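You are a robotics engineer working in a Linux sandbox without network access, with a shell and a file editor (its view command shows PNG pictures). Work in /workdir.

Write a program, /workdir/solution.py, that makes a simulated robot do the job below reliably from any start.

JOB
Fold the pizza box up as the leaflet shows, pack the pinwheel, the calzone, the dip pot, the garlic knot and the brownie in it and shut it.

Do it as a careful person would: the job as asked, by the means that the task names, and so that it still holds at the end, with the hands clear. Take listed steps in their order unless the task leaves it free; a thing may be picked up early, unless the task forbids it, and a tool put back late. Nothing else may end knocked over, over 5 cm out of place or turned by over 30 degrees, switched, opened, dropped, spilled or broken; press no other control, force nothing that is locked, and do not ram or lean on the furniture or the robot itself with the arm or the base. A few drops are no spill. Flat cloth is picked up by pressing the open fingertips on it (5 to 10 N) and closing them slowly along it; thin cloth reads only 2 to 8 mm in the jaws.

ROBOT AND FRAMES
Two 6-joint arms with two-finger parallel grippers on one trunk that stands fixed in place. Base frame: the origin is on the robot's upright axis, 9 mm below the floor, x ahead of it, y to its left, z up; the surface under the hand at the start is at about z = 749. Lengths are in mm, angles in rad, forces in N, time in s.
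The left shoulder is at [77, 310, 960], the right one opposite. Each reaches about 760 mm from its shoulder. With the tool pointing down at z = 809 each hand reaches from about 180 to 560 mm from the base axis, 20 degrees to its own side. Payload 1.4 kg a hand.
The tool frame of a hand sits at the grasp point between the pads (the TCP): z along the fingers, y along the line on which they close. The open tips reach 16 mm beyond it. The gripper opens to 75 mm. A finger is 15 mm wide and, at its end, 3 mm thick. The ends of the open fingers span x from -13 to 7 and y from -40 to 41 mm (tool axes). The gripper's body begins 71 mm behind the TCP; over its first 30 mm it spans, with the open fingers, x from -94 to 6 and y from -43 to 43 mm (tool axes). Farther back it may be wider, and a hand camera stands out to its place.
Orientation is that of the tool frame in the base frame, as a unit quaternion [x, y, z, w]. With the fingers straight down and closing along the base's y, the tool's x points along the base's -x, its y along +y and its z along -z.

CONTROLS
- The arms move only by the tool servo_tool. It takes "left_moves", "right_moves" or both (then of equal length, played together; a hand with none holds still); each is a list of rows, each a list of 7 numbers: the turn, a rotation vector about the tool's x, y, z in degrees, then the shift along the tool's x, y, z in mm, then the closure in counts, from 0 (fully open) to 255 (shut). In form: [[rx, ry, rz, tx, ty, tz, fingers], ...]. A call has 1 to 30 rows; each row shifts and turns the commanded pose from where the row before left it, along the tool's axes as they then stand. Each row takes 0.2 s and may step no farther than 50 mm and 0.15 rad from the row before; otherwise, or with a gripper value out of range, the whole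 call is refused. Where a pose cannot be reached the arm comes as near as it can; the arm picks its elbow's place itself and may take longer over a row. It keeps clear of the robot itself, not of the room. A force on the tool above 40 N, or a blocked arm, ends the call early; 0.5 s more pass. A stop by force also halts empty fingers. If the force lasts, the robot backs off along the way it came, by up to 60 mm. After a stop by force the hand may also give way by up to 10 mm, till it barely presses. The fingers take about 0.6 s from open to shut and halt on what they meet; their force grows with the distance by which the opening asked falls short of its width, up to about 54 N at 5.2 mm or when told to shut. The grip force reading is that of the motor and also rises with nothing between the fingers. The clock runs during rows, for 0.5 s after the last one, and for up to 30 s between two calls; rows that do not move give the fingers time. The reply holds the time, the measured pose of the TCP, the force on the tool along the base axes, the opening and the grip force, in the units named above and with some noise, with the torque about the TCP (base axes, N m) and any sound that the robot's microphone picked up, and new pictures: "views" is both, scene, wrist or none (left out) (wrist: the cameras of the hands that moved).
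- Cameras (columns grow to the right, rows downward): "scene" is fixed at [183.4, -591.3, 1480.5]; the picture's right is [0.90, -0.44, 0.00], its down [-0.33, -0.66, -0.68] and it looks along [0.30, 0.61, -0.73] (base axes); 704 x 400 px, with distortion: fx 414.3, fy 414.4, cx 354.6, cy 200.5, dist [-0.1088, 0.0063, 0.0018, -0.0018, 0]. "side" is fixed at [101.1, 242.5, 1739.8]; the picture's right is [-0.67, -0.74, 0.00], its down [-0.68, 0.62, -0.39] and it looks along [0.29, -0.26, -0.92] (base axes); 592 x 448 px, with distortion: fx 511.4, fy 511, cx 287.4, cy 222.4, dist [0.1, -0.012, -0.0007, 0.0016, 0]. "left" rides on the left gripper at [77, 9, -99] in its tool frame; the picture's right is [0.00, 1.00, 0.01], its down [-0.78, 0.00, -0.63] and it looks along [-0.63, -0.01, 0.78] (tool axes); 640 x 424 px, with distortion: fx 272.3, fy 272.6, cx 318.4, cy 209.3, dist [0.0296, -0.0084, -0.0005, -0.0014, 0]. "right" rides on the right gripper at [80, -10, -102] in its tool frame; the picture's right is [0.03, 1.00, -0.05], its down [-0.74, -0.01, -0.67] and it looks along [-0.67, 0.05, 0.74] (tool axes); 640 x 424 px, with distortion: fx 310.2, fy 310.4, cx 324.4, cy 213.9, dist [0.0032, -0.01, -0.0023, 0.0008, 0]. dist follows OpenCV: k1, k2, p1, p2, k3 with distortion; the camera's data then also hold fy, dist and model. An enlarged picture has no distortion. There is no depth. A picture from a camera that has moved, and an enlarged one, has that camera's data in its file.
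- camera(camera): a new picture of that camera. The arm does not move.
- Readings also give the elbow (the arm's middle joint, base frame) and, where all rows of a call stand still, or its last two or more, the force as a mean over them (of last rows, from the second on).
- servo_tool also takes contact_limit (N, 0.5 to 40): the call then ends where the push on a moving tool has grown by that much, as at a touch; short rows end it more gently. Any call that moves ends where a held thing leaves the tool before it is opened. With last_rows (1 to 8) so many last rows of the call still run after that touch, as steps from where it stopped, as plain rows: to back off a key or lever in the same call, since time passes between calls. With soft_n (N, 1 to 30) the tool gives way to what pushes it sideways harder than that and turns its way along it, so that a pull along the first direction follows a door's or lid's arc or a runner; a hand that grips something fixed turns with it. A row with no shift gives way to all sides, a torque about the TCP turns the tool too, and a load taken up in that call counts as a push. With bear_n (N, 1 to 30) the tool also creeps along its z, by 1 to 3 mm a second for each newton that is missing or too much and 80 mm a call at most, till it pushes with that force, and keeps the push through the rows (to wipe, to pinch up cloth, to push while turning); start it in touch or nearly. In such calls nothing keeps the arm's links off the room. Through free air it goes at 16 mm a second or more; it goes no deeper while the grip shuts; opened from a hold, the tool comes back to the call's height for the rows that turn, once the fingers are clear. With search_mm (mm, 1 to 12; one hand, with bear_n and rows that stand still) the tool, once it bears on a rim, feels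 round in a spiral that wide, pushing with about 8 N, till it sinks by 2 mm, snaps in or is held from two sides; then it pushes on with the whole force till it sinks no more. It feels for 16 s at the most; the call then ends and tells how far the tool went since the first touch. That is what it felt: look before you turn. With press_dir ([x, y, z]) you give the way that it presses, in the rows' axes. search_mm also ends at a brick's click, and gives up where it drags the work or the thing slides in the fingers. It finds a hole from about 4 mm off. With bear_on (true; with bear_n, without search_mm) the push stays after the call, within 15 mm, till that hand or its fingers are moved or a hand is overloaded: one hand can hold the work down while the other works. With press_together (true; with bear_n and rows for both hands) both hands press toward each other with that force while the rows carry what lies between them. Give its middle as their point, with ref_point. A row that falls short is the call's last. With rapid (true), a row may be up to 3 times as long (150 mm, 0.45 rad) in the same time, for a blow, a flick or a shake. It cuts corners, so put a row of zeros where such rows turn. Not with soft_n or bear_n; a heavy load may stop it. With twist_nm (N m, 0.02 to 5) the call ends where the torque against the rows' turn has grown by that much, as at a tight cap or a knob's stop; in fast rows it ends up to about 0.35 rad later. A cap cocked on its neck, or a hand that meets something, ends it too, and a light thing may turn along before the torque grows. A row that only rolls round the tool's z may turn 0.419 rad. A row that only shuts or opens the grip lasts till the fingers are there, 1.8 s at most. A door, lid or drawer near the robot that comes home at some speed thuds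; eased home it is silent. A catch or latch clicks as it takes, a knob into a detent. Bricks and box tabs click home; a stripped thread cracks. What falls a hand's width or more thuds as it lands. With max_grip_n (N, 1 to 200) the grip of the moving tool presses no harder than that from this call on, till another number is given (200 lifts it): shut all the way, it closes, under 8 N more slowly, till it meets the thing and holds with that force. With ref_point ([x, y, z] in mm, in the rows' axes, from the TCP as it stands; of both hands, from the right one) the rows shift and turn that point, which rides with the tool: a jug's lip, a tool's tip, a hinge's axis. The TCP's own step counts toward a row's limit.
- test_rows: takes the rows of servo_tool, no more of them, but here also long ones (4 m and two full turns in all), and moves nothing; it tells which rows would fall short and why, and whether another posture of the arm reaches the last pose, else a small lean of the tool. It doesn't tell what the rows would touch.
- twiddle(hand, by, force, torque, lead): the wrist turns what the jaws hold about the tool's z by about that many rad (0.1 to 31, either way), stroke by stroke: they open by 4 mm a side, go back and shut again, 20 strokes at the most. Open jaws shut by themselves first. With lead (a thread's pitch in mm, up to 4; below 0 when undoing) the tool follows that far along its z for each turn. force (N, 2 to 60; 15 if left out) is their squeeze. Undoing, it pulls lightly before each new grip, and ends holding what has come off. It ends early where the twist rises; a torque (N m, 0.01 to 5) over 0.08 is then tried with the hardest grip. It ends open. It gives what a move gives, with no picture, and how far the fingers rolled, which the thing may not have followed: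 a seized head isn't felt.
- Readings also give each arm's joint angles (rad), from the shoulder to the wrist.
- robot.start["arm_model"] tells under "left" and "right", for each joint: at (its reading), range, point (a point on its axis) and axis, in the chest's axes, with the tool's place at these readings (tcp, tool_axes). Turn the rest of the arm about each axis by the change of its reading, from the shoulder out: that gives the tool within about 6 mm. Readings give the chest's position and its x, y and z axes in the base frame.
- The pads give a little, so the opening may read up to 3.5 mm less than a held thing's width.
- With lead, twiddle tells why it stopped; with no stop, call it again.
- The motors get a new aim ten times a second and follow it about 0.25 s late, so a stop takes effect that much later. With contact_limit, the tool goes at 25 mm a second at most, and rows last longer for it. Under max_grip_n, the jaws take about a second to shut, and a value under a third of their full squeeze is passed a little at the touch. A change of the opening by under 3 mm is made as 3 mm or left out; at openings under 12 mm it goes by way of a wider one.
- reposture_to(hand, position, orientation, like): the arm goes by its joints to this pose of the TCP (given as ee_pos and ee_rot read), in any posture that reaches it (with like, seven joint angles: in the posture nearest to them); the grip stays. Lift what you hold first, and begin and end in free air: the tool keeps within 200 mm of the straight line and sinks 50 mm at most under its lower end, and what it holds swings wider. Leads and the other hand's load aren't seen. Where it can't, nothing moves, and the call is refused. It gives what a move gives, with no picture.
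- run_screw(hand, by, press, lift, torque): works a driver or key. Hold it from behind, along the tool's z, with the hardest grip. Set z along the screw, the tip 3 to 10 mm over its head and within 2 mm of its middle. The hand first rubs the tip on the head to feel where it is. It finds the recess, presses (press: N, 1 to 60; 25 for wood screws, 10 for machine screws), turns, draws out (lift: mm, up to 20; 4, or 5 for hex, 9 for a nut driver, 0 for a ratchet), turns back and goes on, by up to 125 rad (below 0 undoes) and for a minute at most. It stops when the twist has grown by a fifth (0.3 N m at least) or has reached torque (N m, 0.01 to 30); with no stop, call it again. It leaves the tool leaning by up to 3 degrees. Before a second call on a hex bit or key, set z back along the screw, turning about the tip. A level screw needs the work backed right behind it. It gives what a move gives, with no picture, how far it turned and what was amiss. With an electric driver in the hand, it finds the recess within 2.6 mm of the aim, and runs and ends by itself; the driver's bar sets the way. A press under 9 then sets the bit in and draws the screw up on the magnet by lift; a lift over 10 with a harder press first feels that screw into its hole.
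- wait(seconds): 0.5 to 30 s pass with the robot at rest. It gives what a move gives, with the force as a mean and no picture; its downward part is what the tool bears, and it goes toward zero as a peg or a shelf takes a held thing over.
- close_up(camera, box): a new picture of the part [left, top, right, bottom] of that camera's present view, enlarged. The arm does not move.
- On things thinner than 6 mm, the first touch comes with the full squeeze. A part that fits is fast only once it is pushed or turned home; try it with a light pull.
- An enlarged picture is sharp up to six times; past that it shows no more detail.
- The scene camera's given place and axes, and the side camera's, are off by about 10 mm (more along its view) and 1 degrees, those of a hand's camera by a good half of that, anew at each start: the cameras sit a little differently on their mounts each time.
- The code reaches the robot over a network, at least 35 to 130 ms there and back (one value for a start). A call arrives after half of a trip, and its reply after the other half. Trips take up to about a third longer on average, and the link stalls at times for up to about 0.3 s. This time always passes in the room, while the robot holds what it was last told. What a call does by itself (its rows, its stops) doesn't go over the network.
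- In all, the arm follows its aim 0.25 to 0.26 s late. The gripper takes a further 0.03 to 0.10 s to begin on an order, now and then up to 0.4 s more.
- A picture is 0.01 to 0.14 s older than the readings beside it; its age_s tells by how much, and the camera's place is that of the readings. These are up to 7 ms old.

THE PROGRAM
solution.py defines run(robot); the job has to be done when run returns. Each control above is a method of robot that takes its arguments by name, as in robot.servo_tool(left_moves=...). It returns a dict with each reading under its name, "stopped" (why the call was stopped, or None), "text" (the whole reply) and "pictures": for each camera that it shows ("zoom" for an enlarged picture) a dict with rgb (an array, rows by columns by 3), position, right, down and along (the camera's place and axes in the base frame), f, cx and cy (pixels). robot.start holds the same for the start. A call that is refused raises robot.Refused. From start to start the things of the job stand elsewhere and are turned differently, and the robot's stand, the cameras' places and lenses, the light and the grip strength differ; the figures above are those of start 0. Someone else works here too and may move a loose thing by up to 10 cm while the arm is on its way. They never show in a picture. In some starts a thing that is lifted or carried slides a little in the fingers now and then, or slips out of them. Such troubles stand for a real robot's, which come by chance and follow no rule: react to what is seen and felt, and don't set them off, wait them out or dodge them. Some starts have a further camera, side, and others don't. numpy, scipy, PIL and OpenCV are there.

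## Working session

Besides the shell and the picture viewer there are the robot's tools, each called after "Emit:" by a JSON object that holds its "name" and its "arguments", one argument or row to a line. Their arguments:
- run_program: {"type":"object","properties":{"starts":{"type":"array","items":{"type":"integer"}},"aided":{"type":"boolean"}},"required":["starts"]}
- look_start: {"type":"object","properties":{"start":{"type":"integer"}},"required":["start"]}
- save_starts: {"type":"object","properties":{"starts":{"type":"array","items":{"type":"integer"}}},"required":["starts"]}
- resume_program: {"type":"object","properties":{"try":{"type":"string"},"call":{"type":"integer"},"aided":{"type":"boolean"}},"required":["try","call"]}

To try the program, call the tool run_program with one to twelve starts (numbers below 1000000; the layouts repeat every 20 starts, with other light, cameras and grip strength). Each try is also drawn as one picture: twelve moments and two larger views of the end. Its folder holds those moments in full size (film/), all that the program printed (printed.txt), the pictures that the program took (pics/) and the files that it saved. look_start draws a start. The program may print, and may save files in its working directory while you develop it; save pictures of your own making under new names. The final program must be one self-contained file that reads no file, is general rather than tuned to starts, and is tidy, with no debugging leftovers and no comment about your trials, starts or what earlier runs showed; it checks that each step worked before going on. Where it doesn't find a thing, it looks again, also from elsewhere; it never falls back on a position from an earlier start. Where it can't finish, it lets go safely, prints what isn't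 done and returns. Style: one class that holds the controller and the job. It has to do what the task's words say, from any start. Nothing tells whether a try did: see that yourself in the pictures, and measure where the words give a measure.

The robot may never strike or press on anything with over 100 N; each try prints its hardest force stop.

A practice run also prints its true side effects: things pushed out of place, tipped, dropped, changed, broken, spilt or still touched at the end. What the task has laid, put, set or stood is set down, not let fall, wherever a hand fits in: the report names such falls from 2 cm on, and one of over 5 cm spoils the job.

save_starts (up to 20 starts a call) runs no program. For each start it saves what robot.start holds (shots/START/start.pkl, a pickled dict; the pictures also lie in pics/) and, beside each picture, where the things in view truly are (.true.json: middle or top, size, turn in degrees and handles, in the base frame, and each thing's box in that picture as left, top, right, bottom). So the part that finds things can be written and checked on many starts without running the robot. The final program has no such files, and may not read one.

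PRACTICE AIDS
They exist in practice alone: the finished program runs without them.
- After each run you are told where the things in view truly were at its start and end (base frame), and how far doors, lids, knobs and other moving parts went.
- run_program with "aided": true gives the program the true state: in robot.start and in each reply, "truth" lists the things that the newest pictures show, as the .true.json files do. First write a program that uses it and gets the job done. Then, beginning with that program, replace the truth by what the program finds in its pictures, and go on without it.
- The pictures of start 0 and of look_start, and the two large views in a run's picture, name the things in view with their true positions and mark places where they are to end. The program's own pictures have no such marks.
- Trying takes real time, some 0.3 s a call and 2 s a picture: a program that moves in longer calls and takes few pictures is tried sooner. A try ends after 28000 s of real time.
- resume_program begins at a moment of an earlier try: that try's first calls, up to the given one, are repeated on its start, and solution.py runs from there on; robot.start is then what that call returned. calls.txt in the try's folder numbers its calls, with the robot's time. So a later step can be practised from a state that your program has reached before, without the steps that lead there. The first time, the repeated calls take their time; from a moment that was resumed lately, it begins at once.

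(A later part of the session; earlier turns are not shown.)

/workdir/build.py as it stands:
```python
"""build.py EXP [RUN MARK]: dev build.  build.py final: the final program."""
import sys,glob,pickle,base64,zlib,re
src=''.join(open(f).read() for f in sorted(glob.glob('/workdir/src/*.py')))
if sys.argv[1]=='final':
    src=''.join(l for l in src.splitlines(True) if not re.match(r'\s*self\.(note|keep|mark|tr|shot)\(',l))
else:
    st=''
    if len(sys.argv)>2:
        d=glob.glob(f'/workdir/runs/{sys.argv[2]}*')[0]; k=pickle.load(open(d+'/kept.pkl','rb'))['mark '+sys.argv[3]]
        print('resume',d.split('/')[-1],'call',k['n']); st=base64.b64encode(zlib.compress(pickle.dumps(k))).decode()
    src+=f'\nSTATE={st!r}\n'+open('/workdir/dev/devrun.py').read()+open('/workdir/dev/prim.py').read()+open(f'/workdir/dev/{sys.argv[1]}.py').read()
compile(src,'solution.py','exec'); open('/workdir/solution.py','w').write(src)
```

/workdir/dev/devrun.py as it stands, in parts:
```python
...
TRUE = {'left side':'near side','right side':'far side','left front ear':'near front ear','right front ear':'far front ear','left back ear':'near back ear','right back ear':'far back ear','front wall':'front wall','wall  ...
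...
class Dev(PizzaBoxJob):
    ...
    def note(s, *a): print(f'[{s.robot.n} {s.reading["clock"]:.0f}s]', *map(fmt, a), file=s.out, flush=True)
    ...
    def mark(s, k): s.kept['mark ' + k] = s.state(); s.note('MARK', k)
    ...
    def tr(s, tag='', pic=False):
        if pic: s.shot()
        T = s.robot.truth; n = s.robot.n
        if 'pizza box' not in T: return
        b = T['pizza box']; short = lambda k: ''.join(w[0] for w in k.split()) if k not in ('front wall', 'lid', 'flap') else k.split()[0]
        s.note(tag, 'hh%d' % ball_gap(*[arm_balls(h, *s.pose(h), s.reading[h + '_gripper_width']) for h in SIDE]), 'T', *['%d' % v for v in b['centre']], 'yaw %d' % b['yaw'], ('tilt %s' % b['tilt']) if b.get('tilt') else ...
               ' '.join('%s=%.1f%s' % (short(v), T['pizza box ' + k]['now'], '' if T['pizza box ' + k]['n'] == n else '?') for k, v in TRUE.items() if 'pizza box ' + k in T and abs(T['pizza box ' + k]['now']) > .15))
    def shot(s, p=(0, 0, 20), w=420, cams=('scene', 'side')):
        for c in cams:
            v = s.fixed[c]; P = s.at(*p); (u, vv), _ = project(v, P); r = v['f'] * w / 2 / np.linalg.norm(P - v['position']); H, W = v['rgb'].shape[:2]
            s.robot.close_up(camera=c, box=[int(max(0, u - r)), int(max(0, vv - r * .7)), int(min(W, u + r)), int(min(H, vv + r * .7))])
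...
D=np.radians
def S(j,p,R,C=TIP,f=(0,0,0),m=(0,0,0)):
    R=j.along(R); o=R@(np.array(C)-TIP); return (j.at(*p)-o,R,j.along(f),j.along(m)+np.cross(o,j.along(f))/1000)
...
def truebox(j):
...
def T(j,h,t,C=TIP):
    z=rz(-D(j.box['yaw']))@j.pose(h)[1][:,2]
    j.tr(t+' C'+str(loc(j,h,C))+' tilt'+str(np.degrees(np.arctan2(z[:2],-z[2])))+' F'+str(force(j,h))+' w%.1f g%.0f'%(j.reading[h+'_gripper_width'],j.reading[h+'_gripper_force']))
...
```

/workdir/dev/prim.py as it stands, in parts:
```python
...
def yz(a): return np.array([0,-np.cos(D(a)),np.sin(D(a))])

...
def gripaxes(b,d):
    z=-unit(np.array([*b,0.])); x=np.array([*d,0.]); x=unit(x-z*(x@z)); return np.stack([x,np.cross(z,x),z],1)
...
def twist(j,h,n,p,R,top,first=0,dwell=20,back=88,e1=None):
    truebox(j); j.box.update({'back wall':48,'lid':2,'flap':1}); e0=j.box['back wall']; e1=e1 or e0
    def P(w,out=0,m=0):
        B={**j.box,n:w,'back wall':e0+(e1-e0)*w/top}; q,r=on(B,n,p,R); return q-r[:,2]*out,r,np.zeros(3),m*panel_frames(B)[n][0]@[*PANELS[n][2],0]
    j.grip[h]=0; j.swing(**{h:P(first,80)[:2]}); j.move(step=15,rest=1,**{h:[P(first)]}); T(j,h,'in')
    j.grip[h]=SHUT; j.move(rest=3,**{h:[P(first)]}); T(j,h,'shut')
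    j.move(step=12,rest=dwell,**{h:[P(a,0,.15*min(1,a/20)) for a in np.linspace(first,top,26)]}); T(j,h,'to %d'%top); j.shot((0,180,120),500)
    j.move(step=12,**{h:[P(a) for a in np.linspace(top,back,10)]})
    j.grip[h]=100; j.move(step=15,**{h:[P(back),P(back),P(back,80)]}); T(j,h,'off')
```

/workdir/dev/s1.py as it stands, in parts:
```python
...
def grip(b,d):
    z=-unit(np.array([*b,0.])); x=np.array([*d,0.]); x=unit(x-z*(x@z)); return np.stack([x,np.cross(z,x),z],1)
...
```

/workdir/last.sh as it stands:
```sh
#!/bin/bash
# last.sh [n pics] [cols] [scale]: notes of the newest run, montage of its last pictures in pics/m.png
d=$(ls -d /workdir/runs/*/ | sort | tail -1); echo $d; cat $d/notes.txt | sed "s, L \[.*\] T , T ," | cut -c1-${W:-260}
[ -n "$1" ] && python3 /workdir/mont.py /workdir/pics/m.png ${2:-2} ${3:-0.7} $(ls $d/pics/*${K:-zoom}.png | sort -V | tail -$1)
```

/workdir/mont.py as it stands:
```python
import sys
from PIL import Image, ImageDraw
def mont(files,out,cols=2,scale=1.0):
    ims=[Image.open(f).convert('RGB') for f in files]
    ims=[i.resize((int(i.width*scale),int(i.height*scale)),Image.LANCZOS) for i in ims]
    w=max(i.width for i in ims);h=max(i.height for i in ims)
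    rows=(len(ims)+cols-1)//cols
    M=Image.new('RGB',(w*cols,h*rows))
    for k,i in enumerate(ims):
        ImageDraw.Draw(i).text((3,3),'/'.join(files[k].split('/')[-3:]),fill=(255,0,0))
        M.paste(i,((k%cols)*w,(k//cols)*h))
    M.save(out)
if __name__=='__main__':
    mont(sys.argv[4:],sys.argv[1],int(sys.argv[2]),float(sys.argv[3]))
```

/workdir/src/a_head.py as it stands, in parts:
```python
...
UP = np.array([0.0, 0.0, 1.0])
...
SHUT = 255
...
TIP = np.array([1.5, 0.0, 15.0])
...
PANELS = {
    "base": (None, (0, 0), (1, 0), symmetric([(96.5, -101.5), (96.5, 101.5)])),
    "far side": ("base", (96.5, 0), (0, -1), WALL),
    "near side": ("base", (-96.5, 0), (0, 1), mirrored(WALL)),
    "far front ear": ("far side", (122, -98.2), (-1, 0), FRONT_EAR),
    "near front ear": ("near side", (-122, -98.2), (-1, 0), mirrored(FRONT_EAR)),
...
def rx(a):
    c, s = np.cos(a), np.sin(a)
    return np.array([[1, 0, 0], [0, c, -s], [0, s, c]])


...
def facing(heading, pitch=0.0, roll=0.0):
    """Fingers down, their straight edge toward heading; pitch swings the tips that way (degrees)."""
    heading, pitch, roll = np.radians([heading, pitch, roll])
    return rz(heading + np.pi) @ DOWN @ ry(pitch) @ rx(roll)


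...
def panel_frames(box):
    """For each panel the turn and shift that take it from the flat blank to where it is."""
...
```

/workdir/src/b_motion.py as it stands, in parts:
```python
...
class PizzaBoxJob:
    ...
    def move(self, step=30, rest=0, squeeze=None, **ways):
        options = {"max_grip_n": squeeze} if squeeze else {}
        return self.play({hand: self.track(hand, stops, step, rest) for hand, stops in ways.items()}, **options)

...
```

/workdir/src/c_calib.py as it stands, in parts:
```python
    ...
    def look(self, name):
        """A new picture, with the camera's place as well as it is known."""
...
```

```bash
cd /workdir && python3 - <<'EOF'
s=open('dev/prim.py').read()
s=s.replace("truebox(j); j.box.update({'back wall':48,'lid':2,'flap':1}); e0","truelid(j); e0")
s+='''
def truelid(j):
    for c in ('scene','side','left','right'):
        j.look(c); T=j.robot.truth; t=[T[k] for k in T if T[k]['n']==j.robot.n and k.startswith('pizza box') and 'lid' in k]
        if t: break
    truebox(j)
    def res(v):
        F=panel_frames({**j.box,'back wall':v[0],'lid':v[1]}); out=[(v[1]-j.box['lid'])*.5]
        for e in t:
            n=TRUE[e['name'][10:]]; out+=list(F[n][0]@[*PANELS[n][1],1.5]+F[n][1]-e['pivot'])
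        return out
    v=least_squares(res,[45,10]).x; j.box['back wall'],j.box['lid']=v; j.note('lid',v,[e['name'] for e in t])
'''
open('dev/prim.py','w').write(s)
EOF
cat > dev/x3.py <<'EOF'
def experiment(j):
    h='left'; RL=rx(D(-35))@facing(180); C=(1.5,37.5,15); H=np.array([40,101.5,1.5]); L=286-32
    j.move(step=30,left=[S(j,H+340*yz(158),RL,C),S(j,H+L*yz(158),RL,C)])
    j.move(step=20,rest=20,left=[S(j,H+L*yz(180-a),RL,C) for a in (30,45,60,75,90)]+[S(j,H+51*UP+(L-51)*yz(90-a),RL,C) for a in (15,30)]); j.look('scene'); T(j,h,'top',C)
    j.move(step=25,left=[S(j,H+L*yz(180-a),RL,C) for a in (100,85,70,55,45)]+[S(j,H+330*yz(135),RL,C)]); j.mark('raised')
    for sx,n in ((-1,'near wing'),(1,'far wing')):
        twist(j,h,n,(sx*120,305,1.5),gripaxes((sx*np.sin(D(22)),np.cos(D(22))),(-sx,0)),157); j.mark(n)
    twist(j,h,'flap',(0,362,1.5),gripaxes((-.3,1),(-1,0)),100,back=58,e1=20); j.shot((0,180,120),500); j.tr(); j.mark('flap')
EOF
python3 build.py x3 034 raised
```

```text
resume 034_start7 call 430
```

Emit:
{"name": "resume_program", "arguments": {
  "try": "034_start7",
  "call": 430,
  "aided": true
}}

```text
start 7: the program ran to its end; ended at 561 s after 3 calls; force stops 0; side effects: pizza box front is still touched; pizza box inner is still touched; pizza box left dust is still touched; picture: runs/036_start7/film.png
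truly, at the start (base frame, mm): pizza box middle [386.0, -83.0, 740.0], turned 7.0 degrees; pinwheel middle [600.0, 184.0, 751.0], turned -176.0 degrees; pizza box inside top [386.0, -82.0, 741.0], turned 7.0 degrees; calzone middle [612.0, 118.0, 755.0], turned 172.0 degrees; dip pot middle [587.0, -102.0, 753.0], turned -140.0 degrees; garlic knot middle [599.0, -34.0, 755.0], turned -100.0 degrees; brownie middle [594.0, 47.0, 754.0], turned 64.0 degrees; pizza box left side middle [265.0, -99.0, 740.0], turned to 0.0 degrees (shut 90.0, open 0.0); pizza box left front ear middle [281.0, -225.0, 740.0], turned to -0.0 degrees (shut 90.0, open 0.0); pizza box lid middle [355.0, 164.0, 740.0], turned to 0.0 degrees (shut 90.0, open 0.0); pizza box left lid wing middle [243.0, 153.0, 740.0], turned to 0.0 degrees (shut 90.0, open 0.0); pizza box front wall middle [402.0, -210.0, 740.0], turned to -0.0 degrees (shut 90.0, open 0.0); pizza box back wall middle [370.0, 43.0, 740.0], turned to -0.0 degrees (shut 90.0, open 0.0); pizza box wall top middle [406.0, -238.0, 740.0], turned to -0.0 degrees (shut 90.0, open 0.0); pizza box left back ear middle [249.0, 27.0, 740.0], turned to 0.0 degrees (shut 90.0, open 0.0); pizza box inner wall middle [409.0, -267.0, 740.0], turned to 0.0 degrees (shut 90.0, open 0.0)
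truly, at the end (base frame, mm): pizza box middle [357.0, -137.0, 740.0], turned 13.0 degrees; pinwheel middle [601.0, 184.0, 751.0], turned -176.0 degrees; pizza box inside top [357.0, -135.0, 741.0], turned 13.0 degrees; calzone middle [613.0, 118.0, 755.0], turned 173.0 degrees; dip pot middle [589.0, -102.0, 753.0], turned -140.0 degrees; garlic knot middle [601.0, -34.0, 755.0], turned -99.0 degrees; brownie middle [595.0, 47.0, 754.0], turned 64.0 degrees; pizza box inner wall middle [379.0, -230.0, 767.0], turned to 102.4 degrees (shut 90.0, open 0.0); pizza box front wall middle [380.0, -236.0, 765.0], turned to 89.7 degrees (shut 90.0, open 0.0); pizza box wall top middle [380.0, -233.0, 791.0], turned to 78.0 degrees (shut 90.0, open 0.0); pizza box lid flap middle [283.0, 184.0, 874.0], turned to 1.4 degrees (shut 90.0, open 0.0); pizza box lid middle [306.0, 86.0, 815.0], turned to -1.1 degrees (shut 90.0, open 0.0); pizza box right lid wing middle [414.0, 114.0, 817.0], turned to 0.0 degrees (shut 90.0, open 0.0); pizza box right front ear middle [504.0, -215.0, 764.0], turned to -68.9 degrees (shut 90.0, open 0.0); pizza box right side middle [453.0, -115.0, 765.0], turned to 87.1 degrees (shut 90.0, open 0.0); pizza box left side middle [264.0, -159.0, 765.0], turned to 90.3 degrees (shut 90.0, open 0.0)
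truly, parts that move: pizza box left side turns from 90 (shut) to 0 (open) degrees: 0 at the start, 0 to 90.3 on the way, 90.3 at the end; pizza box left front ear turns from 90 (shut) to 0 (open) degrees: -0 at the start, -0 to -0 on the way, -0 at the end; pizza box lid turns from 90 (shut) to 0 (open) degrees: 0 at the start, -1.1 to 0 on the way, -1.1 at the end; pizza box left lid wing turns from 90 (shut) to 0 (open) degrees: 0 at the start, 0 to 0 on the way, 0 at the end; pizza box front wall turns from 90 (shut) to 0 (open) degrees: -0 at the start, -0 to 89.7 on the way, 89.7 at the end; pizza box back wall turns from 90 (shut) to 0 (open) degrees: -0 at the start, -0 to -0 on the way, -0 at the end; pizza box wall top turns from 90 (shut) to 0 (open) degrees: -0 at the start, -0 to 78 on the way, 78 at the end; pizza box left back ear turns from 90 (shut) to 0 (open) degrees: 0 at the start, 0 to 89.5 on the way, 89.5 at the end
```

```bash
cd /workdir && ./last.sh 8 4 0.55 | sed 's/ns=.*iw=[0-9.?]*//'
```

```text
/workdir/runs/036_start7/
[433 561s]     j.move(step=20,rest=20,left=[S(j,H+L*yz(180-a),RL,C) for a in (30,45,60,75,90)]+[S(j,H+51*UP+(L-51)*yz(90-a),RL,C) for a in (15,30)]); j.look('scene'); T(j,h,'top',C)
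    return self.play({hand: self.track(hand, stops, step, rest) for hand, stops in ways.items()}, **options)
    raise Trouble(verdict[verdict.find("("):])
<run_path>.Trouble: (row 24: the arm would meet the other arm; short by 17.0 mm and 0.0 rad; no clear posture reaches the last pose from here)
ls: cannot access '/workdir/runs/036_start7//pics/*zoom.png': No such file or directory
Traceback (most recent call last):
  File "/workdir/mont.py", line 14, in <module>
    mont(sys.argv[4:],sys.argv[1],int(sys.argv[2]),float(sys.argv[3]))
    ~~~~^^^^^^^^^^^^^^^^^^^^^^^^^^^^^^^^^^^^^^^^^^^^^^^^^^^^^^^^^^^^^^
  File "/workdir/mont.py", line 6, in mont
    w=max(i.width for i in ims);h=max(i.height for i in ims)
ValueError: max() iterable argument is empty
```

```bash
cd /workdir && python3 - <<'EOF'
s=open('dev/x3.py').read()
s=s.replace("""    j.move(step=20,rest=20,left=[S(j,H+L*yz(180-a),RL,C) for a in (30,45,60,75,90)]+[S(j,H+51*UP+(L-51)*yz(90-a),RL,C) for a in (15,30)])""","""    j.move(step=20,rest=20,left=[S(j,H+L*yz(180-a),rx(D(min(-35,a-110)))@facing(180),C) for a in (30,45,60,75,90)]+[S(j,H+51*UP+175*yz(90-a),RL,C) for a in (15,32)])""")
s=s.replace("C=(1.5,37.5,15); H","C=TIP; j.grip[h]=SHUT; R0=rx(D(-80))@facing(180); H").replace("[S(j,H+340*yz(158),RL,C),S(j,H+L*yz(158),RL,C)]","[S(j,H+340*yz(156),R0,C),S(j,H+L*yz(156),R0,C)]").replace("L=286-32","L=230")
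s=s.replace("[S(j,H+L*yz(180-a),RL,C) for a in (100,85,70,55,45)]+[S(j,H+330*yz(135),RL,C)]","[S(j,H+L*yz(180-a),RL,C) for a in (100,85,70)]+[S(j,H+330*yz(130),RL,C)]")
open('dev/x3.py','w').write(s)
EOF
python3 build.py x3 034 raised
```

```text
resume 034_start7 call 430
```

Emit:
{"name": "resume_program", "arguments": {
  "try": "034_start7",
  "call": 430,
  "aided": true
}}

```text
start 7: the program ran to its end; ended at 658 s after 64 calls; force stops 0; side effects: pizza box front is still touched; pizza box inner is still touched; picture: runs/037_start7/film.png
truly, at the start (base frame, mm): pizza box middle [386.0, -83.0, 740.0], turned 7.0 degrees; pinwheel middle [600.0, 184.0, 751.0], turned -176.0 degrees; pizza box inside top [386.0, -82.0, 741.0], turned 7.0 degrees; calzone middle [612.0, 118.0, 755.0], turned 172.0 degrees; dip pot middle [587.0, -102.0, 753.0], turned -140.0 degrees; garlic knot middle [599.0, -34.0, 755.0], turned -100.0 degrees; brownie middle [594.0, 47.0, 754.0], turned 64.0 degrees; pizza box left side middle [265.0, -99.0, 740.0], turned to 0.0 degrees (shut 90.0, open 0.0); pizza box left front ear middle [281.0, -225.0, 740.0], turned to -0.0 degrees (shut 90.0, open 0.0); pizza box lid middle [355.0, 164.0, 740.0], turned to 0.0 degrees (shut 90.0, open 0.0); pizza box left lid wing middle [243.0, 153.0, 740.0], turned to 0.0 degrees (shut 90.0, open 0.0); pizza box front wall middle [402.0, -210.0, 740.0], turned to -0.0 degrees (shut 90.0, open 0.0); pizza box back wall middle [370.0, 43.0, 740.0], turned to -0.0 degrees (shut 90.0, open 0.0); pizza box wall top middle [406.0, -238.0, 740.0], turned to -0.0 degrees (shut 90.0, open 0.0); pizza box left back ear middle [249.0, 27.0, 740.0], turned to 0.0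 degrees (shut 90.0, open 0.0); pizza box inner wall middle [409.0, -267.0, 740.0], turned to 0.0 degrees (shut 90.0, open 0.0)
truly, at the end (base frame, mm): pizza box middle [358.0, -140.0, 740.0], turned 13.0 degrees; pinwheel middle [601.0, 184.0, 751.0], turned -176.0 degrees; pizza box inside top [357.0, -138.0, 741.0], turned 13.0 degrees; calzone middle [613.0, 118.0, 755.0], turned 173.0 degrees; dip pot middle [589.0, -102.0, 753.0], turned -140.0 degrees; garlic knot middle [601.0, -34.0, 755.0], turned -99.0 degrees; brownie middle [595.0, 47.0, 754.0], turned 64.0 degrees; pizza box inner wall middle [380.0, -232.0, 767.0], turned to 102.3 degrees (shut 90.0, open 0.0); pizza box front wall middle [381.0, -239.0, 765.0], turned to 89.7 degrees (shut 90.0, open 0.0); pizza box wall top middle [381.0, -235.0, 791.0], turned to 78.2 degrees (shut 90.0, open 0.0); pizza box left front ear middle [315.0, -251.0, 765.0], turned to 89.6 degrees (shut 90.0, open 0.0); pizza box lid flap middle [289.0, 148.0, 904.0], turned to 57.8 degrees (shut 90.0, open 0.0); pizza box right front ear middle [505.0, -216.0, 764.0], turned to -68.8 degrees (shut 90.0, open 0.0); pizza box right side middle [453.0, -117.0, 765.0], turned to 87.1 degrees (shut 90.0, open 0.0); pizza box left side middle [264.0, -162.0, 765.0], turned to 90.3 degrees (shut 90.0, open 0.0); pizza box left lid wing middle [218.0, 46.0, 841.0], turned to 88.3 degrees (shut 90.0, open 0.0)
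truly, parts that move: pizza box left side turns from 90 (shut) to 0 (open) degrees: 0 at the start, 0 to 90.3 on the way, 90.3 at the end; pizza box left front ear turns from 90 (shut) to 0 (open) degrees: -0 at the start, -0 to 89.6 on the way, 89.6 at the end; pizza box lid turns from 90 (shut) to 0 (open) degrees: 0 at the start, -1.1 to 31.4 on the way, 12.2 at the end; pizza box left lid wing turns from 90 (shut) to 0 (open) degrees: 0 at the start, -1.3 to 152.6 on the way, 88.3 at the end; pizza box front wall turns from 90 (shut) to 0 (open) degrees: -0 at the start, -0 to 89.7 on the way, 89.7 at the end; pizza box back wall turns from 90 (shut) to 0 (open) degrees: -0 at the start, -0 to -0 on the way, -0 at the end; pizza box wall top turns from 90 (shut) to 0 (open) degrees: -0 at the start, -0 to 78.2 on the way, 78.2 at the end; pizza box left back ear turns from 90 (shut) to 0 (open) degrees: 0 at the start, 0 to 89.5 on the way, 89.5 at the end
```

```bash
cd /workdir && ./last.sh 8 4 0.55 2>/dev/null| sed 's/ns=.*iw=[0-9.?]*//'
```

```text
/workdir/runs/037_start7/
[437 572s] top C[ 44.1  15.  196.7] tilt[  1.  -34.1] F[-0.4 -2.  -1.7] w0.0 g36 hh78 T 357 -137 740 yaw 13    lid=31.4 flap=1.4
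[439 576s] MARK raised
[440 576s] lid [35.6 15. ] [pizza box lid flap, pizza box lid, pizza box right lid wing]
[446 586s] in C[-118.2  240.1  146.1] tilt[ 28.9 -40. ] F[ 2.4 -3.3 -4.9] w74.7 g0 hh297 T 355 -139 740 yaw 15    lid=12.8 nw=-0.2 flap=1.4
[448 588s] shut C[-118.4  239.   147.1] tilt[ 28.9 -40.4] F[-1.4  2.3 -1.5] w2.1 g50 hh320 T 355 -139 740 yaw 15    lid=13.2 nw=-1.3 flap=1.3
[452 598s] to 157 C[-69.9 235.5 153. ] tilt[-22.1 -29.1] F[ 2.1 -0.2  7.7] w2.1 g50 hh256 T 359 -137 740 yaw 13    lid=14.3 nw=152.6 flap=-20.2
[458 606s] off C[-94.9 241.2 240.2] tilt[  2.  -18.4] F[-1.7  2.7  9.3] w46.2 g0 hh225 T 358 -138 740 yaw 13    lid=12.6? nw=88.3 flap=-8.6
[458 606s] MARK near wing
[459 606s] lid [35.7 14.4] [pizza box lid flap, pizza box left lid wing]
[459 606s] OUT OF RANGE left [ -1.2  58.1  41.  101.7  41.    1.2]
[463 613s] in C[124.6 244.8 149.4] tilt[-26.3 -39.5] F[-0.4 -2.5  0. ] w75.0 g0 hh276 T 357 -138 740 yaw 13    lid=12.6? nw=88.3? flap=-8.6
[465 614s] shut C[123.3 243.7 150. ] tilt[-27.  -40.1] F[-2.  -1.7 -0.5] w2.1 g50 hh299 T 357 -138 740 yaw 13    lid=12.6? nw=88.3? flap=-8.6
[469 625s] to 157 C[ 61.6 234.6 154.3] tilt[ 22.5 -30.9] F[ 3.4 -3.2 -2.9] w2.1 g51 hh269 T 358 -139 740 yaw 13    lid=19.8 nw=88.3? fw=155.3 flap=-11.8
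[475 633s] off C[ 94.1 243.9 244. ] tilt[  0.9 -18.6] F[-2.   1.4  8.1] w45.9 g0 hh236 T 358 -139 740 yaw 13    lid=17.5? nw=88.3? fw=89.3 flap=-8.6
[475 633s] MARK far wing
[476 633s] lid [28.3 17.2] [pizza box lid flap, pizza box right lid wing]
[480 640s] in C[  1.5 295.6 175.6] tilt[ 24.4 -44.9] F[ 1.9 -6.5 -6.3] w75.0 g0 hh330 T 358 -139 740 yaw 13    lid=11.8 nw=88.3? fw=89.3? flap=-8.6
[482 642s] shut C[  2.4 295.  175.9] tilt[ 24.9 -45. ] F[-2.  -0.4  0.3] w2.1 g50 hh353 T 358 -139 740 yaw 13    lid=12.0 nw=88.3? fw=89.3? flap=0.9
[482 642s] OUT OF RANGE left [-49.4  43.4  80.1  96.7 -39.4 -65.2]
[486 652s] to 100 C[  6.4 292.7 142.2] tilt[26.  46.5] F[ 0.9 -4.1 -0.4] w2.1 g50 hh133 T 359 -139 740 yaw 13    lid=16.3 nw=88.3 fw=89.2 flap=101.1
[488 652s] OUT OF RANGE left [-49.4  43.3  80.   95.9 -36.8 -65.5]
[492 658s] off C[-21.9 284.7 236.3] tilt[17.8  8.8] F[-2.  -0.7 10.3] w45.9 g0 hh240 T 358 -140 740 yaw 13    lid=13.1? nw=88.3 fw=89.2? flap=57.8
[494 658s]  hh240 T 358 -140 740 yaw 13    lid=12.2? nw=88.3 fw=89.2? flap=57.8
[494 658s] MARK flap
```

```bash
cd /workdir && ls && wc -l src/*.py dev/*.py
```

```text
build.py
dev
last.sh
mont.py
pics
runs
shots
solution.py
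src
start0
  293 src/a_head.py
  129 src/b_motion.py
  228 src/c_calib.py
   49 dev/ctl.py
   93 dev/devrun.py
   27 dev/e1.py
   10 dev/e2.py
   14 dev/e3.py
   63 dev/fit0.py
   20 dev/fitself.py
   15 dev/hand.py
   31 dev/kin.py
   17 dev/layouts.py
   23 dev/lib.py
   40 dev/mod0.py
   81 dev/prim.py
   27 dev/s1.py
   17 dev/selfcol.py
   18 dev/util.py
   16 dev/x1.py
   13 dev/x2.py
    8 dev/x3.py
   28 dev/x4.py
 1260 total
```

```bash
cd /workdir && cat src/a_head.py
```

```text
"""Fold a pizza box from its flat blank, pack five pieces of food in it and shut it.

Lengths are in mm. The box frame has its origin on the table under the middle of the
base, x across the box (away from the robot), y toward the lid and z up.
"""
import cv2
import numpy as np
from scipy.ndimage import map_coordinates
from scipy.optimize import least_squares
from scipy.spatial.distance import cdist
from scipy.spatial.transform import Rotation

SIDE = {"left": 1.0, "right": -1.0}
OTHER = {"left": "right", "right": "left"}
UP = np.array([0.0, 0.0, 1.0])
DOWN = np.diag([-1.0, 1.0, -1.0])
SHUT = 255

# The arms: link lengths, joint limits, joint stiffness (N m / rad) and friction (rad).
TCP = np.array([44.0, 0.0, 166.3])
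TIP = np.array([1.5, 0.0, 15.0])
TIP_CORNERS = np.array([[6.3, -38.5, 14.2], [6.3, 38.5, 14.2]])
LOWER = np.array([-2.5, -1.5, 0.42, -1.535, -1.535, -2.059])
UPPER = np.array([2.5, 2.05, 3.05, 1.535, 1.535, 2.059])
STIFFNESS = np.array([80.0, 80.0, 80.0, 10.0, 10.0, 10.0])
FRICTION = np.radians([0.4, 1.3, 0.95, 1.25, 1.0, 0.72])

# What is unknown about an arm, each with its count and expected size.
ARM_ERRORS = {
    "lens": (3, 8.0), "aim": (3, 0.012), "zero": (6, 0.03), "foot": (3, 5.0),
    "lean": (3, 0.02), "sag": (6, np.radians([0, 0.06, 0.06, 0.4, 0.4, 0])),
    "play": (6, 0.002), "links": (4, 1.0),
}

# The blank: for each panel its parent, a point on its crease, the crease's axis and its outline.
CARD = 3.0


def mirrored(outline):
    return [(-x, y) for x, y in outline[::-1]]


def symmetric(half):
    return half + mirrored(half)


WALL = [(96.5, -98.2), (147.3, -98.2), (147.3, 98.2), (96.5, 98.2)]
FRONT_EAR = [(99.5, -98.2), (99.5, -157.6), (135.2, -157.6), (145.3, -137.6), (145.3, -98.2)]
BACK_EAR = [(145.3, 98.2), (145.3, 136.4), (135.2, 156.4), (99.5, 156.4), (99.5, 98.2)]
WING = [(92.2, 159.0), (100.6, 160.8), (109.3, 166.1), (117.6, 175.4), (126.1, 188.9),
        (134.7, 205.8), (134.7, 321.5), (92.2, 338.3)]
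SLOT = [(34.8, -97.0), (34.8, -92.4), (71.4, -92.4), (71.4, -97.0)]
PANELS = {
    "base": (None, (0, 0), (1, 0), symmetric([(96.5, -101.5), (96.5, 101.5)])),
    "far side": ("base", (96.5, 0), (0, -1), WALL),
    "near side": ("base", (-96.5, 0), (0, 1), mirrored(WALL)),
    "far front ear": ("far side", (122, -98.2), (-1, 0), FRONT_EAR),
    "near front ear": ("near side", (-122, -98.2), (-1, 0), mirrored(FRONT_EAR)),
    "far back ear": ("far side", (122, 98.2), (1, 0), BACK_EAR),
    "near back ear": ("near side", (-122, 98.2), (1, 0), mirrored(BACK_EAR)),
    "front wall": ("base", (0, -101.5), (-1, 0),
                   symmetric([(97.7, -152.6), (97.7, -107.0), (96.5, -101.5)])),
    "wall top": ("front wall", (0, -152.6), (-1, 0), symmetric([(93.5, -159.5), (93.5, -152.6)])),
    "inner wall": ("wall top", (0, -159.5), (-1, 0),
                   symmetric([(36.0, -207.8), (37.5, -210.8), (69.0, -210.8), (70.5, -207.8),
                              (90.5, -207.8), (93.5, -159.5)])),
    "back wall": ("base", (0, 101.5), (1, 0), symmetric([(96.4, 101.5), (96.4, 152.6)])),
    "lid": ("back wall", (0, 152.6), (1, 0), symmetric([(92.2, 152.6), (92.2, 345.5)])),
    "far wing": ("lid", (92.2, 250), (0, -1), WING),
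    "near wing": ("lid", (-92.2, 250), (0, 1), mirrored(WING)),
    "flap": ("lid", (0, 345.5), (1, 0), symmetric([(86.8, 345.5), (75.2, 387.8)])),
}


def rx(a):
    c, s = np.cos(a), np.sin(a)
    return np.array([[1, 0, 0], [0, c, -s], [0, s, c]])


def ry(a):
    c, s = np.cos(a), np.sin(a)
    return np.array([[c, 0, s], [0, 1, 0], [-s, 0, c]])


def rz(a):
    c, s = np.cos(a), np.sin(a)
    return np.array([[c, -s, 0], [s, c, 0], [0, 0, 1]])


def turned(vector):
    return cv2.Rodrigues(np.asarray(vector, float))[0]


def turn_of(matrix):
    return Rotation.from_matrix(matrix).as_rotvec()


def unit(v):
    return v / np.maximum(np.linalg.norm(v, axis=-1, keepdims=True), 1e-9)


def facing(heading, pitch=0.0, roll=0.0):
    """Fingers down, their straight edge toward heading; pitch swings the tips that way (degrees)."""
    heading, pitch, roll = np.radians([heading, pitch, roll])
    return rz(heading + np.pi) @ DOWN @ ry(pitch) @ rx(roll)


def shoulder(hand):
    return np.array([60.0, 300.0 * SIDE[hand], 960.0])


def chain(hand, q, links=(0, 0, 0, 0)):
    """The fingertip's place, the tool's axes, and the places and axes of the six joints."""
    r0 = rz(q[0])
    r1, r2, r3 = (r0 @ ry(a) for a in np.cumsum(q[1:4]))
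    r5 = r3 @ rx(q[4]) @ rz(q[5])
    places = np.cumsum([shoulder(hand), r0[:, 0] * (20 + links[0]), r1[:, 2] * (264 + links[1]),
                        r2 @ [-60, 0, 245 + links[2]], r3[:, 2] * (74 + links[3]), np.zeros(3)], 0)
    axes = np.array([UP, r0[:, 1], r0[:, 1], r0[:, 1], r3[:, 0], r5[:, 2]])
    return places[5] + r5 @ (TCP + TIP), r5, places, axes


def inverse(hand, tip, axes):
    """The joint angles for a pose of the fingertip; beyond reach the elbow leaves its range."""
    wrist = tip - axes @ (TCP + TIP) - shoulder(hand)
    swing = np.arctan2(wrist[1], wrist[0])
    m = rz(-swing) @ axes
    pitch = np.arctan2(m[0, 2], m[2, 2]) % (2 * np.pi)
    out = np.hypot(wrist[0], wrist[1]) - 20 - 74 * np.sin(pitch)
    rise = wrist[2] - 74 * np.cos(pitch)
    fore = np.hypot(60, 245)
    bend = np.arccos(np.clip((out ** 2 + rise ** 2 - 264 ** 2 - fore ** 2) / (2 * 264 * fore), -1, 1))
    upper = np.arctan2(out, rise) - np.arctan2(fore * np.sin(bend), 264 + fore * np.cos(bend))
    elbow = bend + np.arctan2(60, 245)
    return np.array([swing, upper, elbow, pitch - upper - elbow,
                     -np.arcsin(np.clip(m[1, 2], -1, 1)), np.arctan2(m[1, 0], m[1, 1])])


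def slack(q):
    """How far the nearest joint is from its limit."""
    return float(np.min(np.minimum(q - LOWER, UPPER - q)))


def joint_torques(hand, q, force, torque=(0, 0, 0)):
    """The joint torques (N m) with which the fingertip exerts a force and a torque."""
    tip, _, places, axes = chain(hand, q)
    return np.cross(axes, tip - places) @ force / 1000 + axes @ torque


def gravity_torques(hand, q):
    _, r, places, axes = chain(hand, q)
    centres = np.array([places[0], (places[1] + places[2]) / 2, (places[2] + places[3]) / 2,
                        places[4], places[4] + 10 * r[:, 2], places[4] + 75 * r[:, 2]])
    weights = 9.81 * np.array([0, 1.47, 0.98, 0.47, 0.4, 0.6])
    beyond = np.cumsum((weights[:, None] * centres)[::-1], 0)[::-1]
    levers = beyond - np.cumsum(weights[::-1])[::-1, None] * places
    return (axes[:, 1] * levers[:, 0] - axes[:, 0] * levers[:, 1]) / 1000


def true_pose(hand, q, errors, lag=0.0, load=None):
    """Where the fingertip truly is when the motors read q."""
    load = gravity_torques(hand, q) if load is None else load
    q = q + errors["zero"] + errors["sag"] * load + errors["play"] * lag
    tip, axes, _, _ = chain(hand, q, errors["links"])
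    lean = turned(errors["lean"])
    return lean @ (tip - shoulder(hand)) + shoulder(hand) + errors["foot"], lean @ axes


def unpack_errors(vector):
    errors, at = {}, 0
    for name, (count, size) in ARM_ERRORS.items():
        errors[name] = vector[at:at + count] * size
        at += count
    return errors


def between(start, stops, step, turn):
    """Poses from start through the stops, at most step (mm) and turn (rad) apart."""
    p, r = start[:2]
    poses = []
    for stop in stops:
        p1, r1 = np.asarray(stop[0], float), stop[1]
        vector = turn_of(r.T @ r1)
        n = max(1, int(np.ceil(max(np.linalg.norm(p1 - p) / step, np.linalg.norm(vector) / turn))))
        poses += [(p + (p1 - p) * k / n, r @ turned(vector * k / n), *stop[2:]) for k in range(1, n + 1)]
        p, r = p1, r1
    return poses


def panel_frames(box):
    """For each panel the turn and shift that take it from the flat blank to where it is."""
    frames = {"base": (rz(np.radians(box["yaw"])), np.array([box["x"], box["y"], box["z"]]))}
    for name, (parent, point, axis, _) in PANELS.items():
        if parent:
            r0, t0 = frames[parent]
            fold = turned(np.radians(box[name]) * np.array([*axis, 0.0]))
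            pivot = np.array([*point, CARD / 2])
            frames[name] = (r0 @ fold, t0 + r0 @ (pivot - fold @ pivot))
    return frames


def rod(first, last, count):
    return np.linspace(first, last, count)


FINGER_BALLS = np.concatenate([
    rod((5, 1, 14, 2), (-1, 10, -48, 8), 9), rod((-2, 1, 14, 2), (-38, 7, -30, 7), 7),
    rod((-48, 8, -37, 7), (-84, 11, -54, 8), 4), rod((-3, 15, -62, 10), (-85, 15, -62, 10), 7),
    rod((-6, 5, -8, 5), (-24, 11, -42, 11), 4)])
BODY_BALLS = np.concatenate([
    *(rod((x, -30, -83, 12), (x, 30, -83, 12), 4) for x in (-82, -44, -6)),
    rod((-44, 0, -110, 29), (-44, 0, -150, 29), 3), rod((0, 0, -102, 7), (75, 0, -113, 7), 7),
    [(90, 0, -115, 17)]])


def arm_balls(hand, tip, axes, width):
    """Balls (centre and radius) that fill the fingers, the gripper, its camera and the forearm."""
    finger = FINGER_BALLS + [0, width / 2, 0, 0]
    balls = np.concatenate([finger, finger * [1, -1, 1, 1], BODY_BALLS])
    balls[:, :3] = tip + (balls[:, :3] - TIP) @ axes.T
    _, _, places, turns = chain(hand, inverse(hand, tip, axes))
    return np.concatenate([balls, rod([*places[4], 33], [*(places[4] - 72 * turns[4]), 33], 4),
                           [[*places[3], 46]], rod([*places[3], 33], [*places[2], 33], 7)])


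def plate_gaps(balls):
    """How far balls are from the plate that carries the arms."""
    out = np.stack([balls[:, 0] - 162, np.abs(balls[:, 1]) - 440, balls[:, 2] - 858], 1)
    return np.linalg.norm(np.maximum(out, 0), axis=1) + np.minimum(out.max(1), 0) - balls[:, 3]


def hull_lines(outline):
    corners = cv2.convexHull(np.float32(outline))[:, 0].astype(float)
    normals = unit(np.roll(corners, -1, 0) - corners)[:, ::-1] * [1, -1]
    return normals, np.sum(normals * corners, 1)


HULLS = {name: hull_lines(panel[3]) for name, panel in PANELS.items()}


def panel_gaps(balls, frames, name):
    """How far balls are from one panel of the box."""
    flat = (balls[:, :3] - frames[name][1]) @ frames[name][0]
    beside = np.max(flat[:, :2] @ HULLS[name][0].T - HULLS[name][1], 1)
    above = np.abs(flat[:, 2] - CARD / 2) - CARD / 2
    return np.hypot(np.maximum(beside, 0), np.maximum(above, 0)) - balls[:, 3]


def ball_gap(some, others):
    return float(np.min(cdist(some[:, :3], others[:, :3]) - some[:, 3:] - others[:, 3]))


def project(view, points):
    """The pixels of points in a view, and which of them lie in the picture."""
    d = (np.asarray(points, float) - view["position"]) @ view["axes"]
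    depth = np.maximum(d[..., 2], 1.0)
    x, y = np.clip(d[..., 0] / depth, -2, 2), np.clip(d[..., 1] / depth, -2, 2)
    k1, k2, p1, p2, _ = view["dist"]
    r2 = x * x + y * y
    k = 1 + k1 * r2 + k2 * r2 * r2
    u = view["cx"] + view["f"] * (x * k + 2 * p1 * x * y + p2 * (r2 + 2 * x * x))
    v = view["cy"] + view["fy"] * (y * k + p1 * (r2 + 2 * y * y) + 2 * p2 * x * y)
    rows, columns = view["rgb"].shape[:2]
    corner = (max(view["cx"], columns - view["cx"]) ** 2 + max(view["cy"], rows - view["cy"]) ** 2)
    inside = (d[..., 2] > 20) & (r2 < 1.6 * corner / view["f"] ** 2)
    return np.stack([u, v], -1), inside & (u > 3) & (u < columns - 4) & (v > 3) & (v < rows - 4)


def sample(image, pixels, order=1):
    return map_coordinates(image, [pixels[..., 1], pixels[..., 0]], order=order, mode="nearest")


def cut_edges(step=3.0):
    """Points along the cut edges of the flat blank, with their outward normals and panels."""
    outlines = [(name, panel[3]) for name, panel in PANELS.items()]
    shapes = [np.float32(outline) for _, outline in outlines]
    points, normals, owners = [], [], []
    for index, (name, outline) in enumerate(outlines + [("base", SLOT), ("base", mirrored(SLOT))]):
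        corners = np.array(outline)
        for a, b in zip(corners, np.roll(corners, -1, 0)):
            length, along = np.linalg.norm(b - a), unit(b - a)
            normal = np.array([along[1], -along[0]])
            for s in np.linspace(2, length - 2, int(max(length - 1.5, 0) / step)):
                point = a + along * s
                beside = tuple(map(float, point + 0.7 * normal))
                if index >= len(shapes) or all(cv2.pointPolygonTest(o, beside, False) < 0 for o in shapes):
                    points.append([*point, CARD])
                    normals.append([*normal, 0.0])
                    owners.append(name)
    return np.array(points), np.array(normals), np.array(owners)


EDGE_POINTS, EDGE_NORMALS, EDGE_OWNERS = cut_edges()
```

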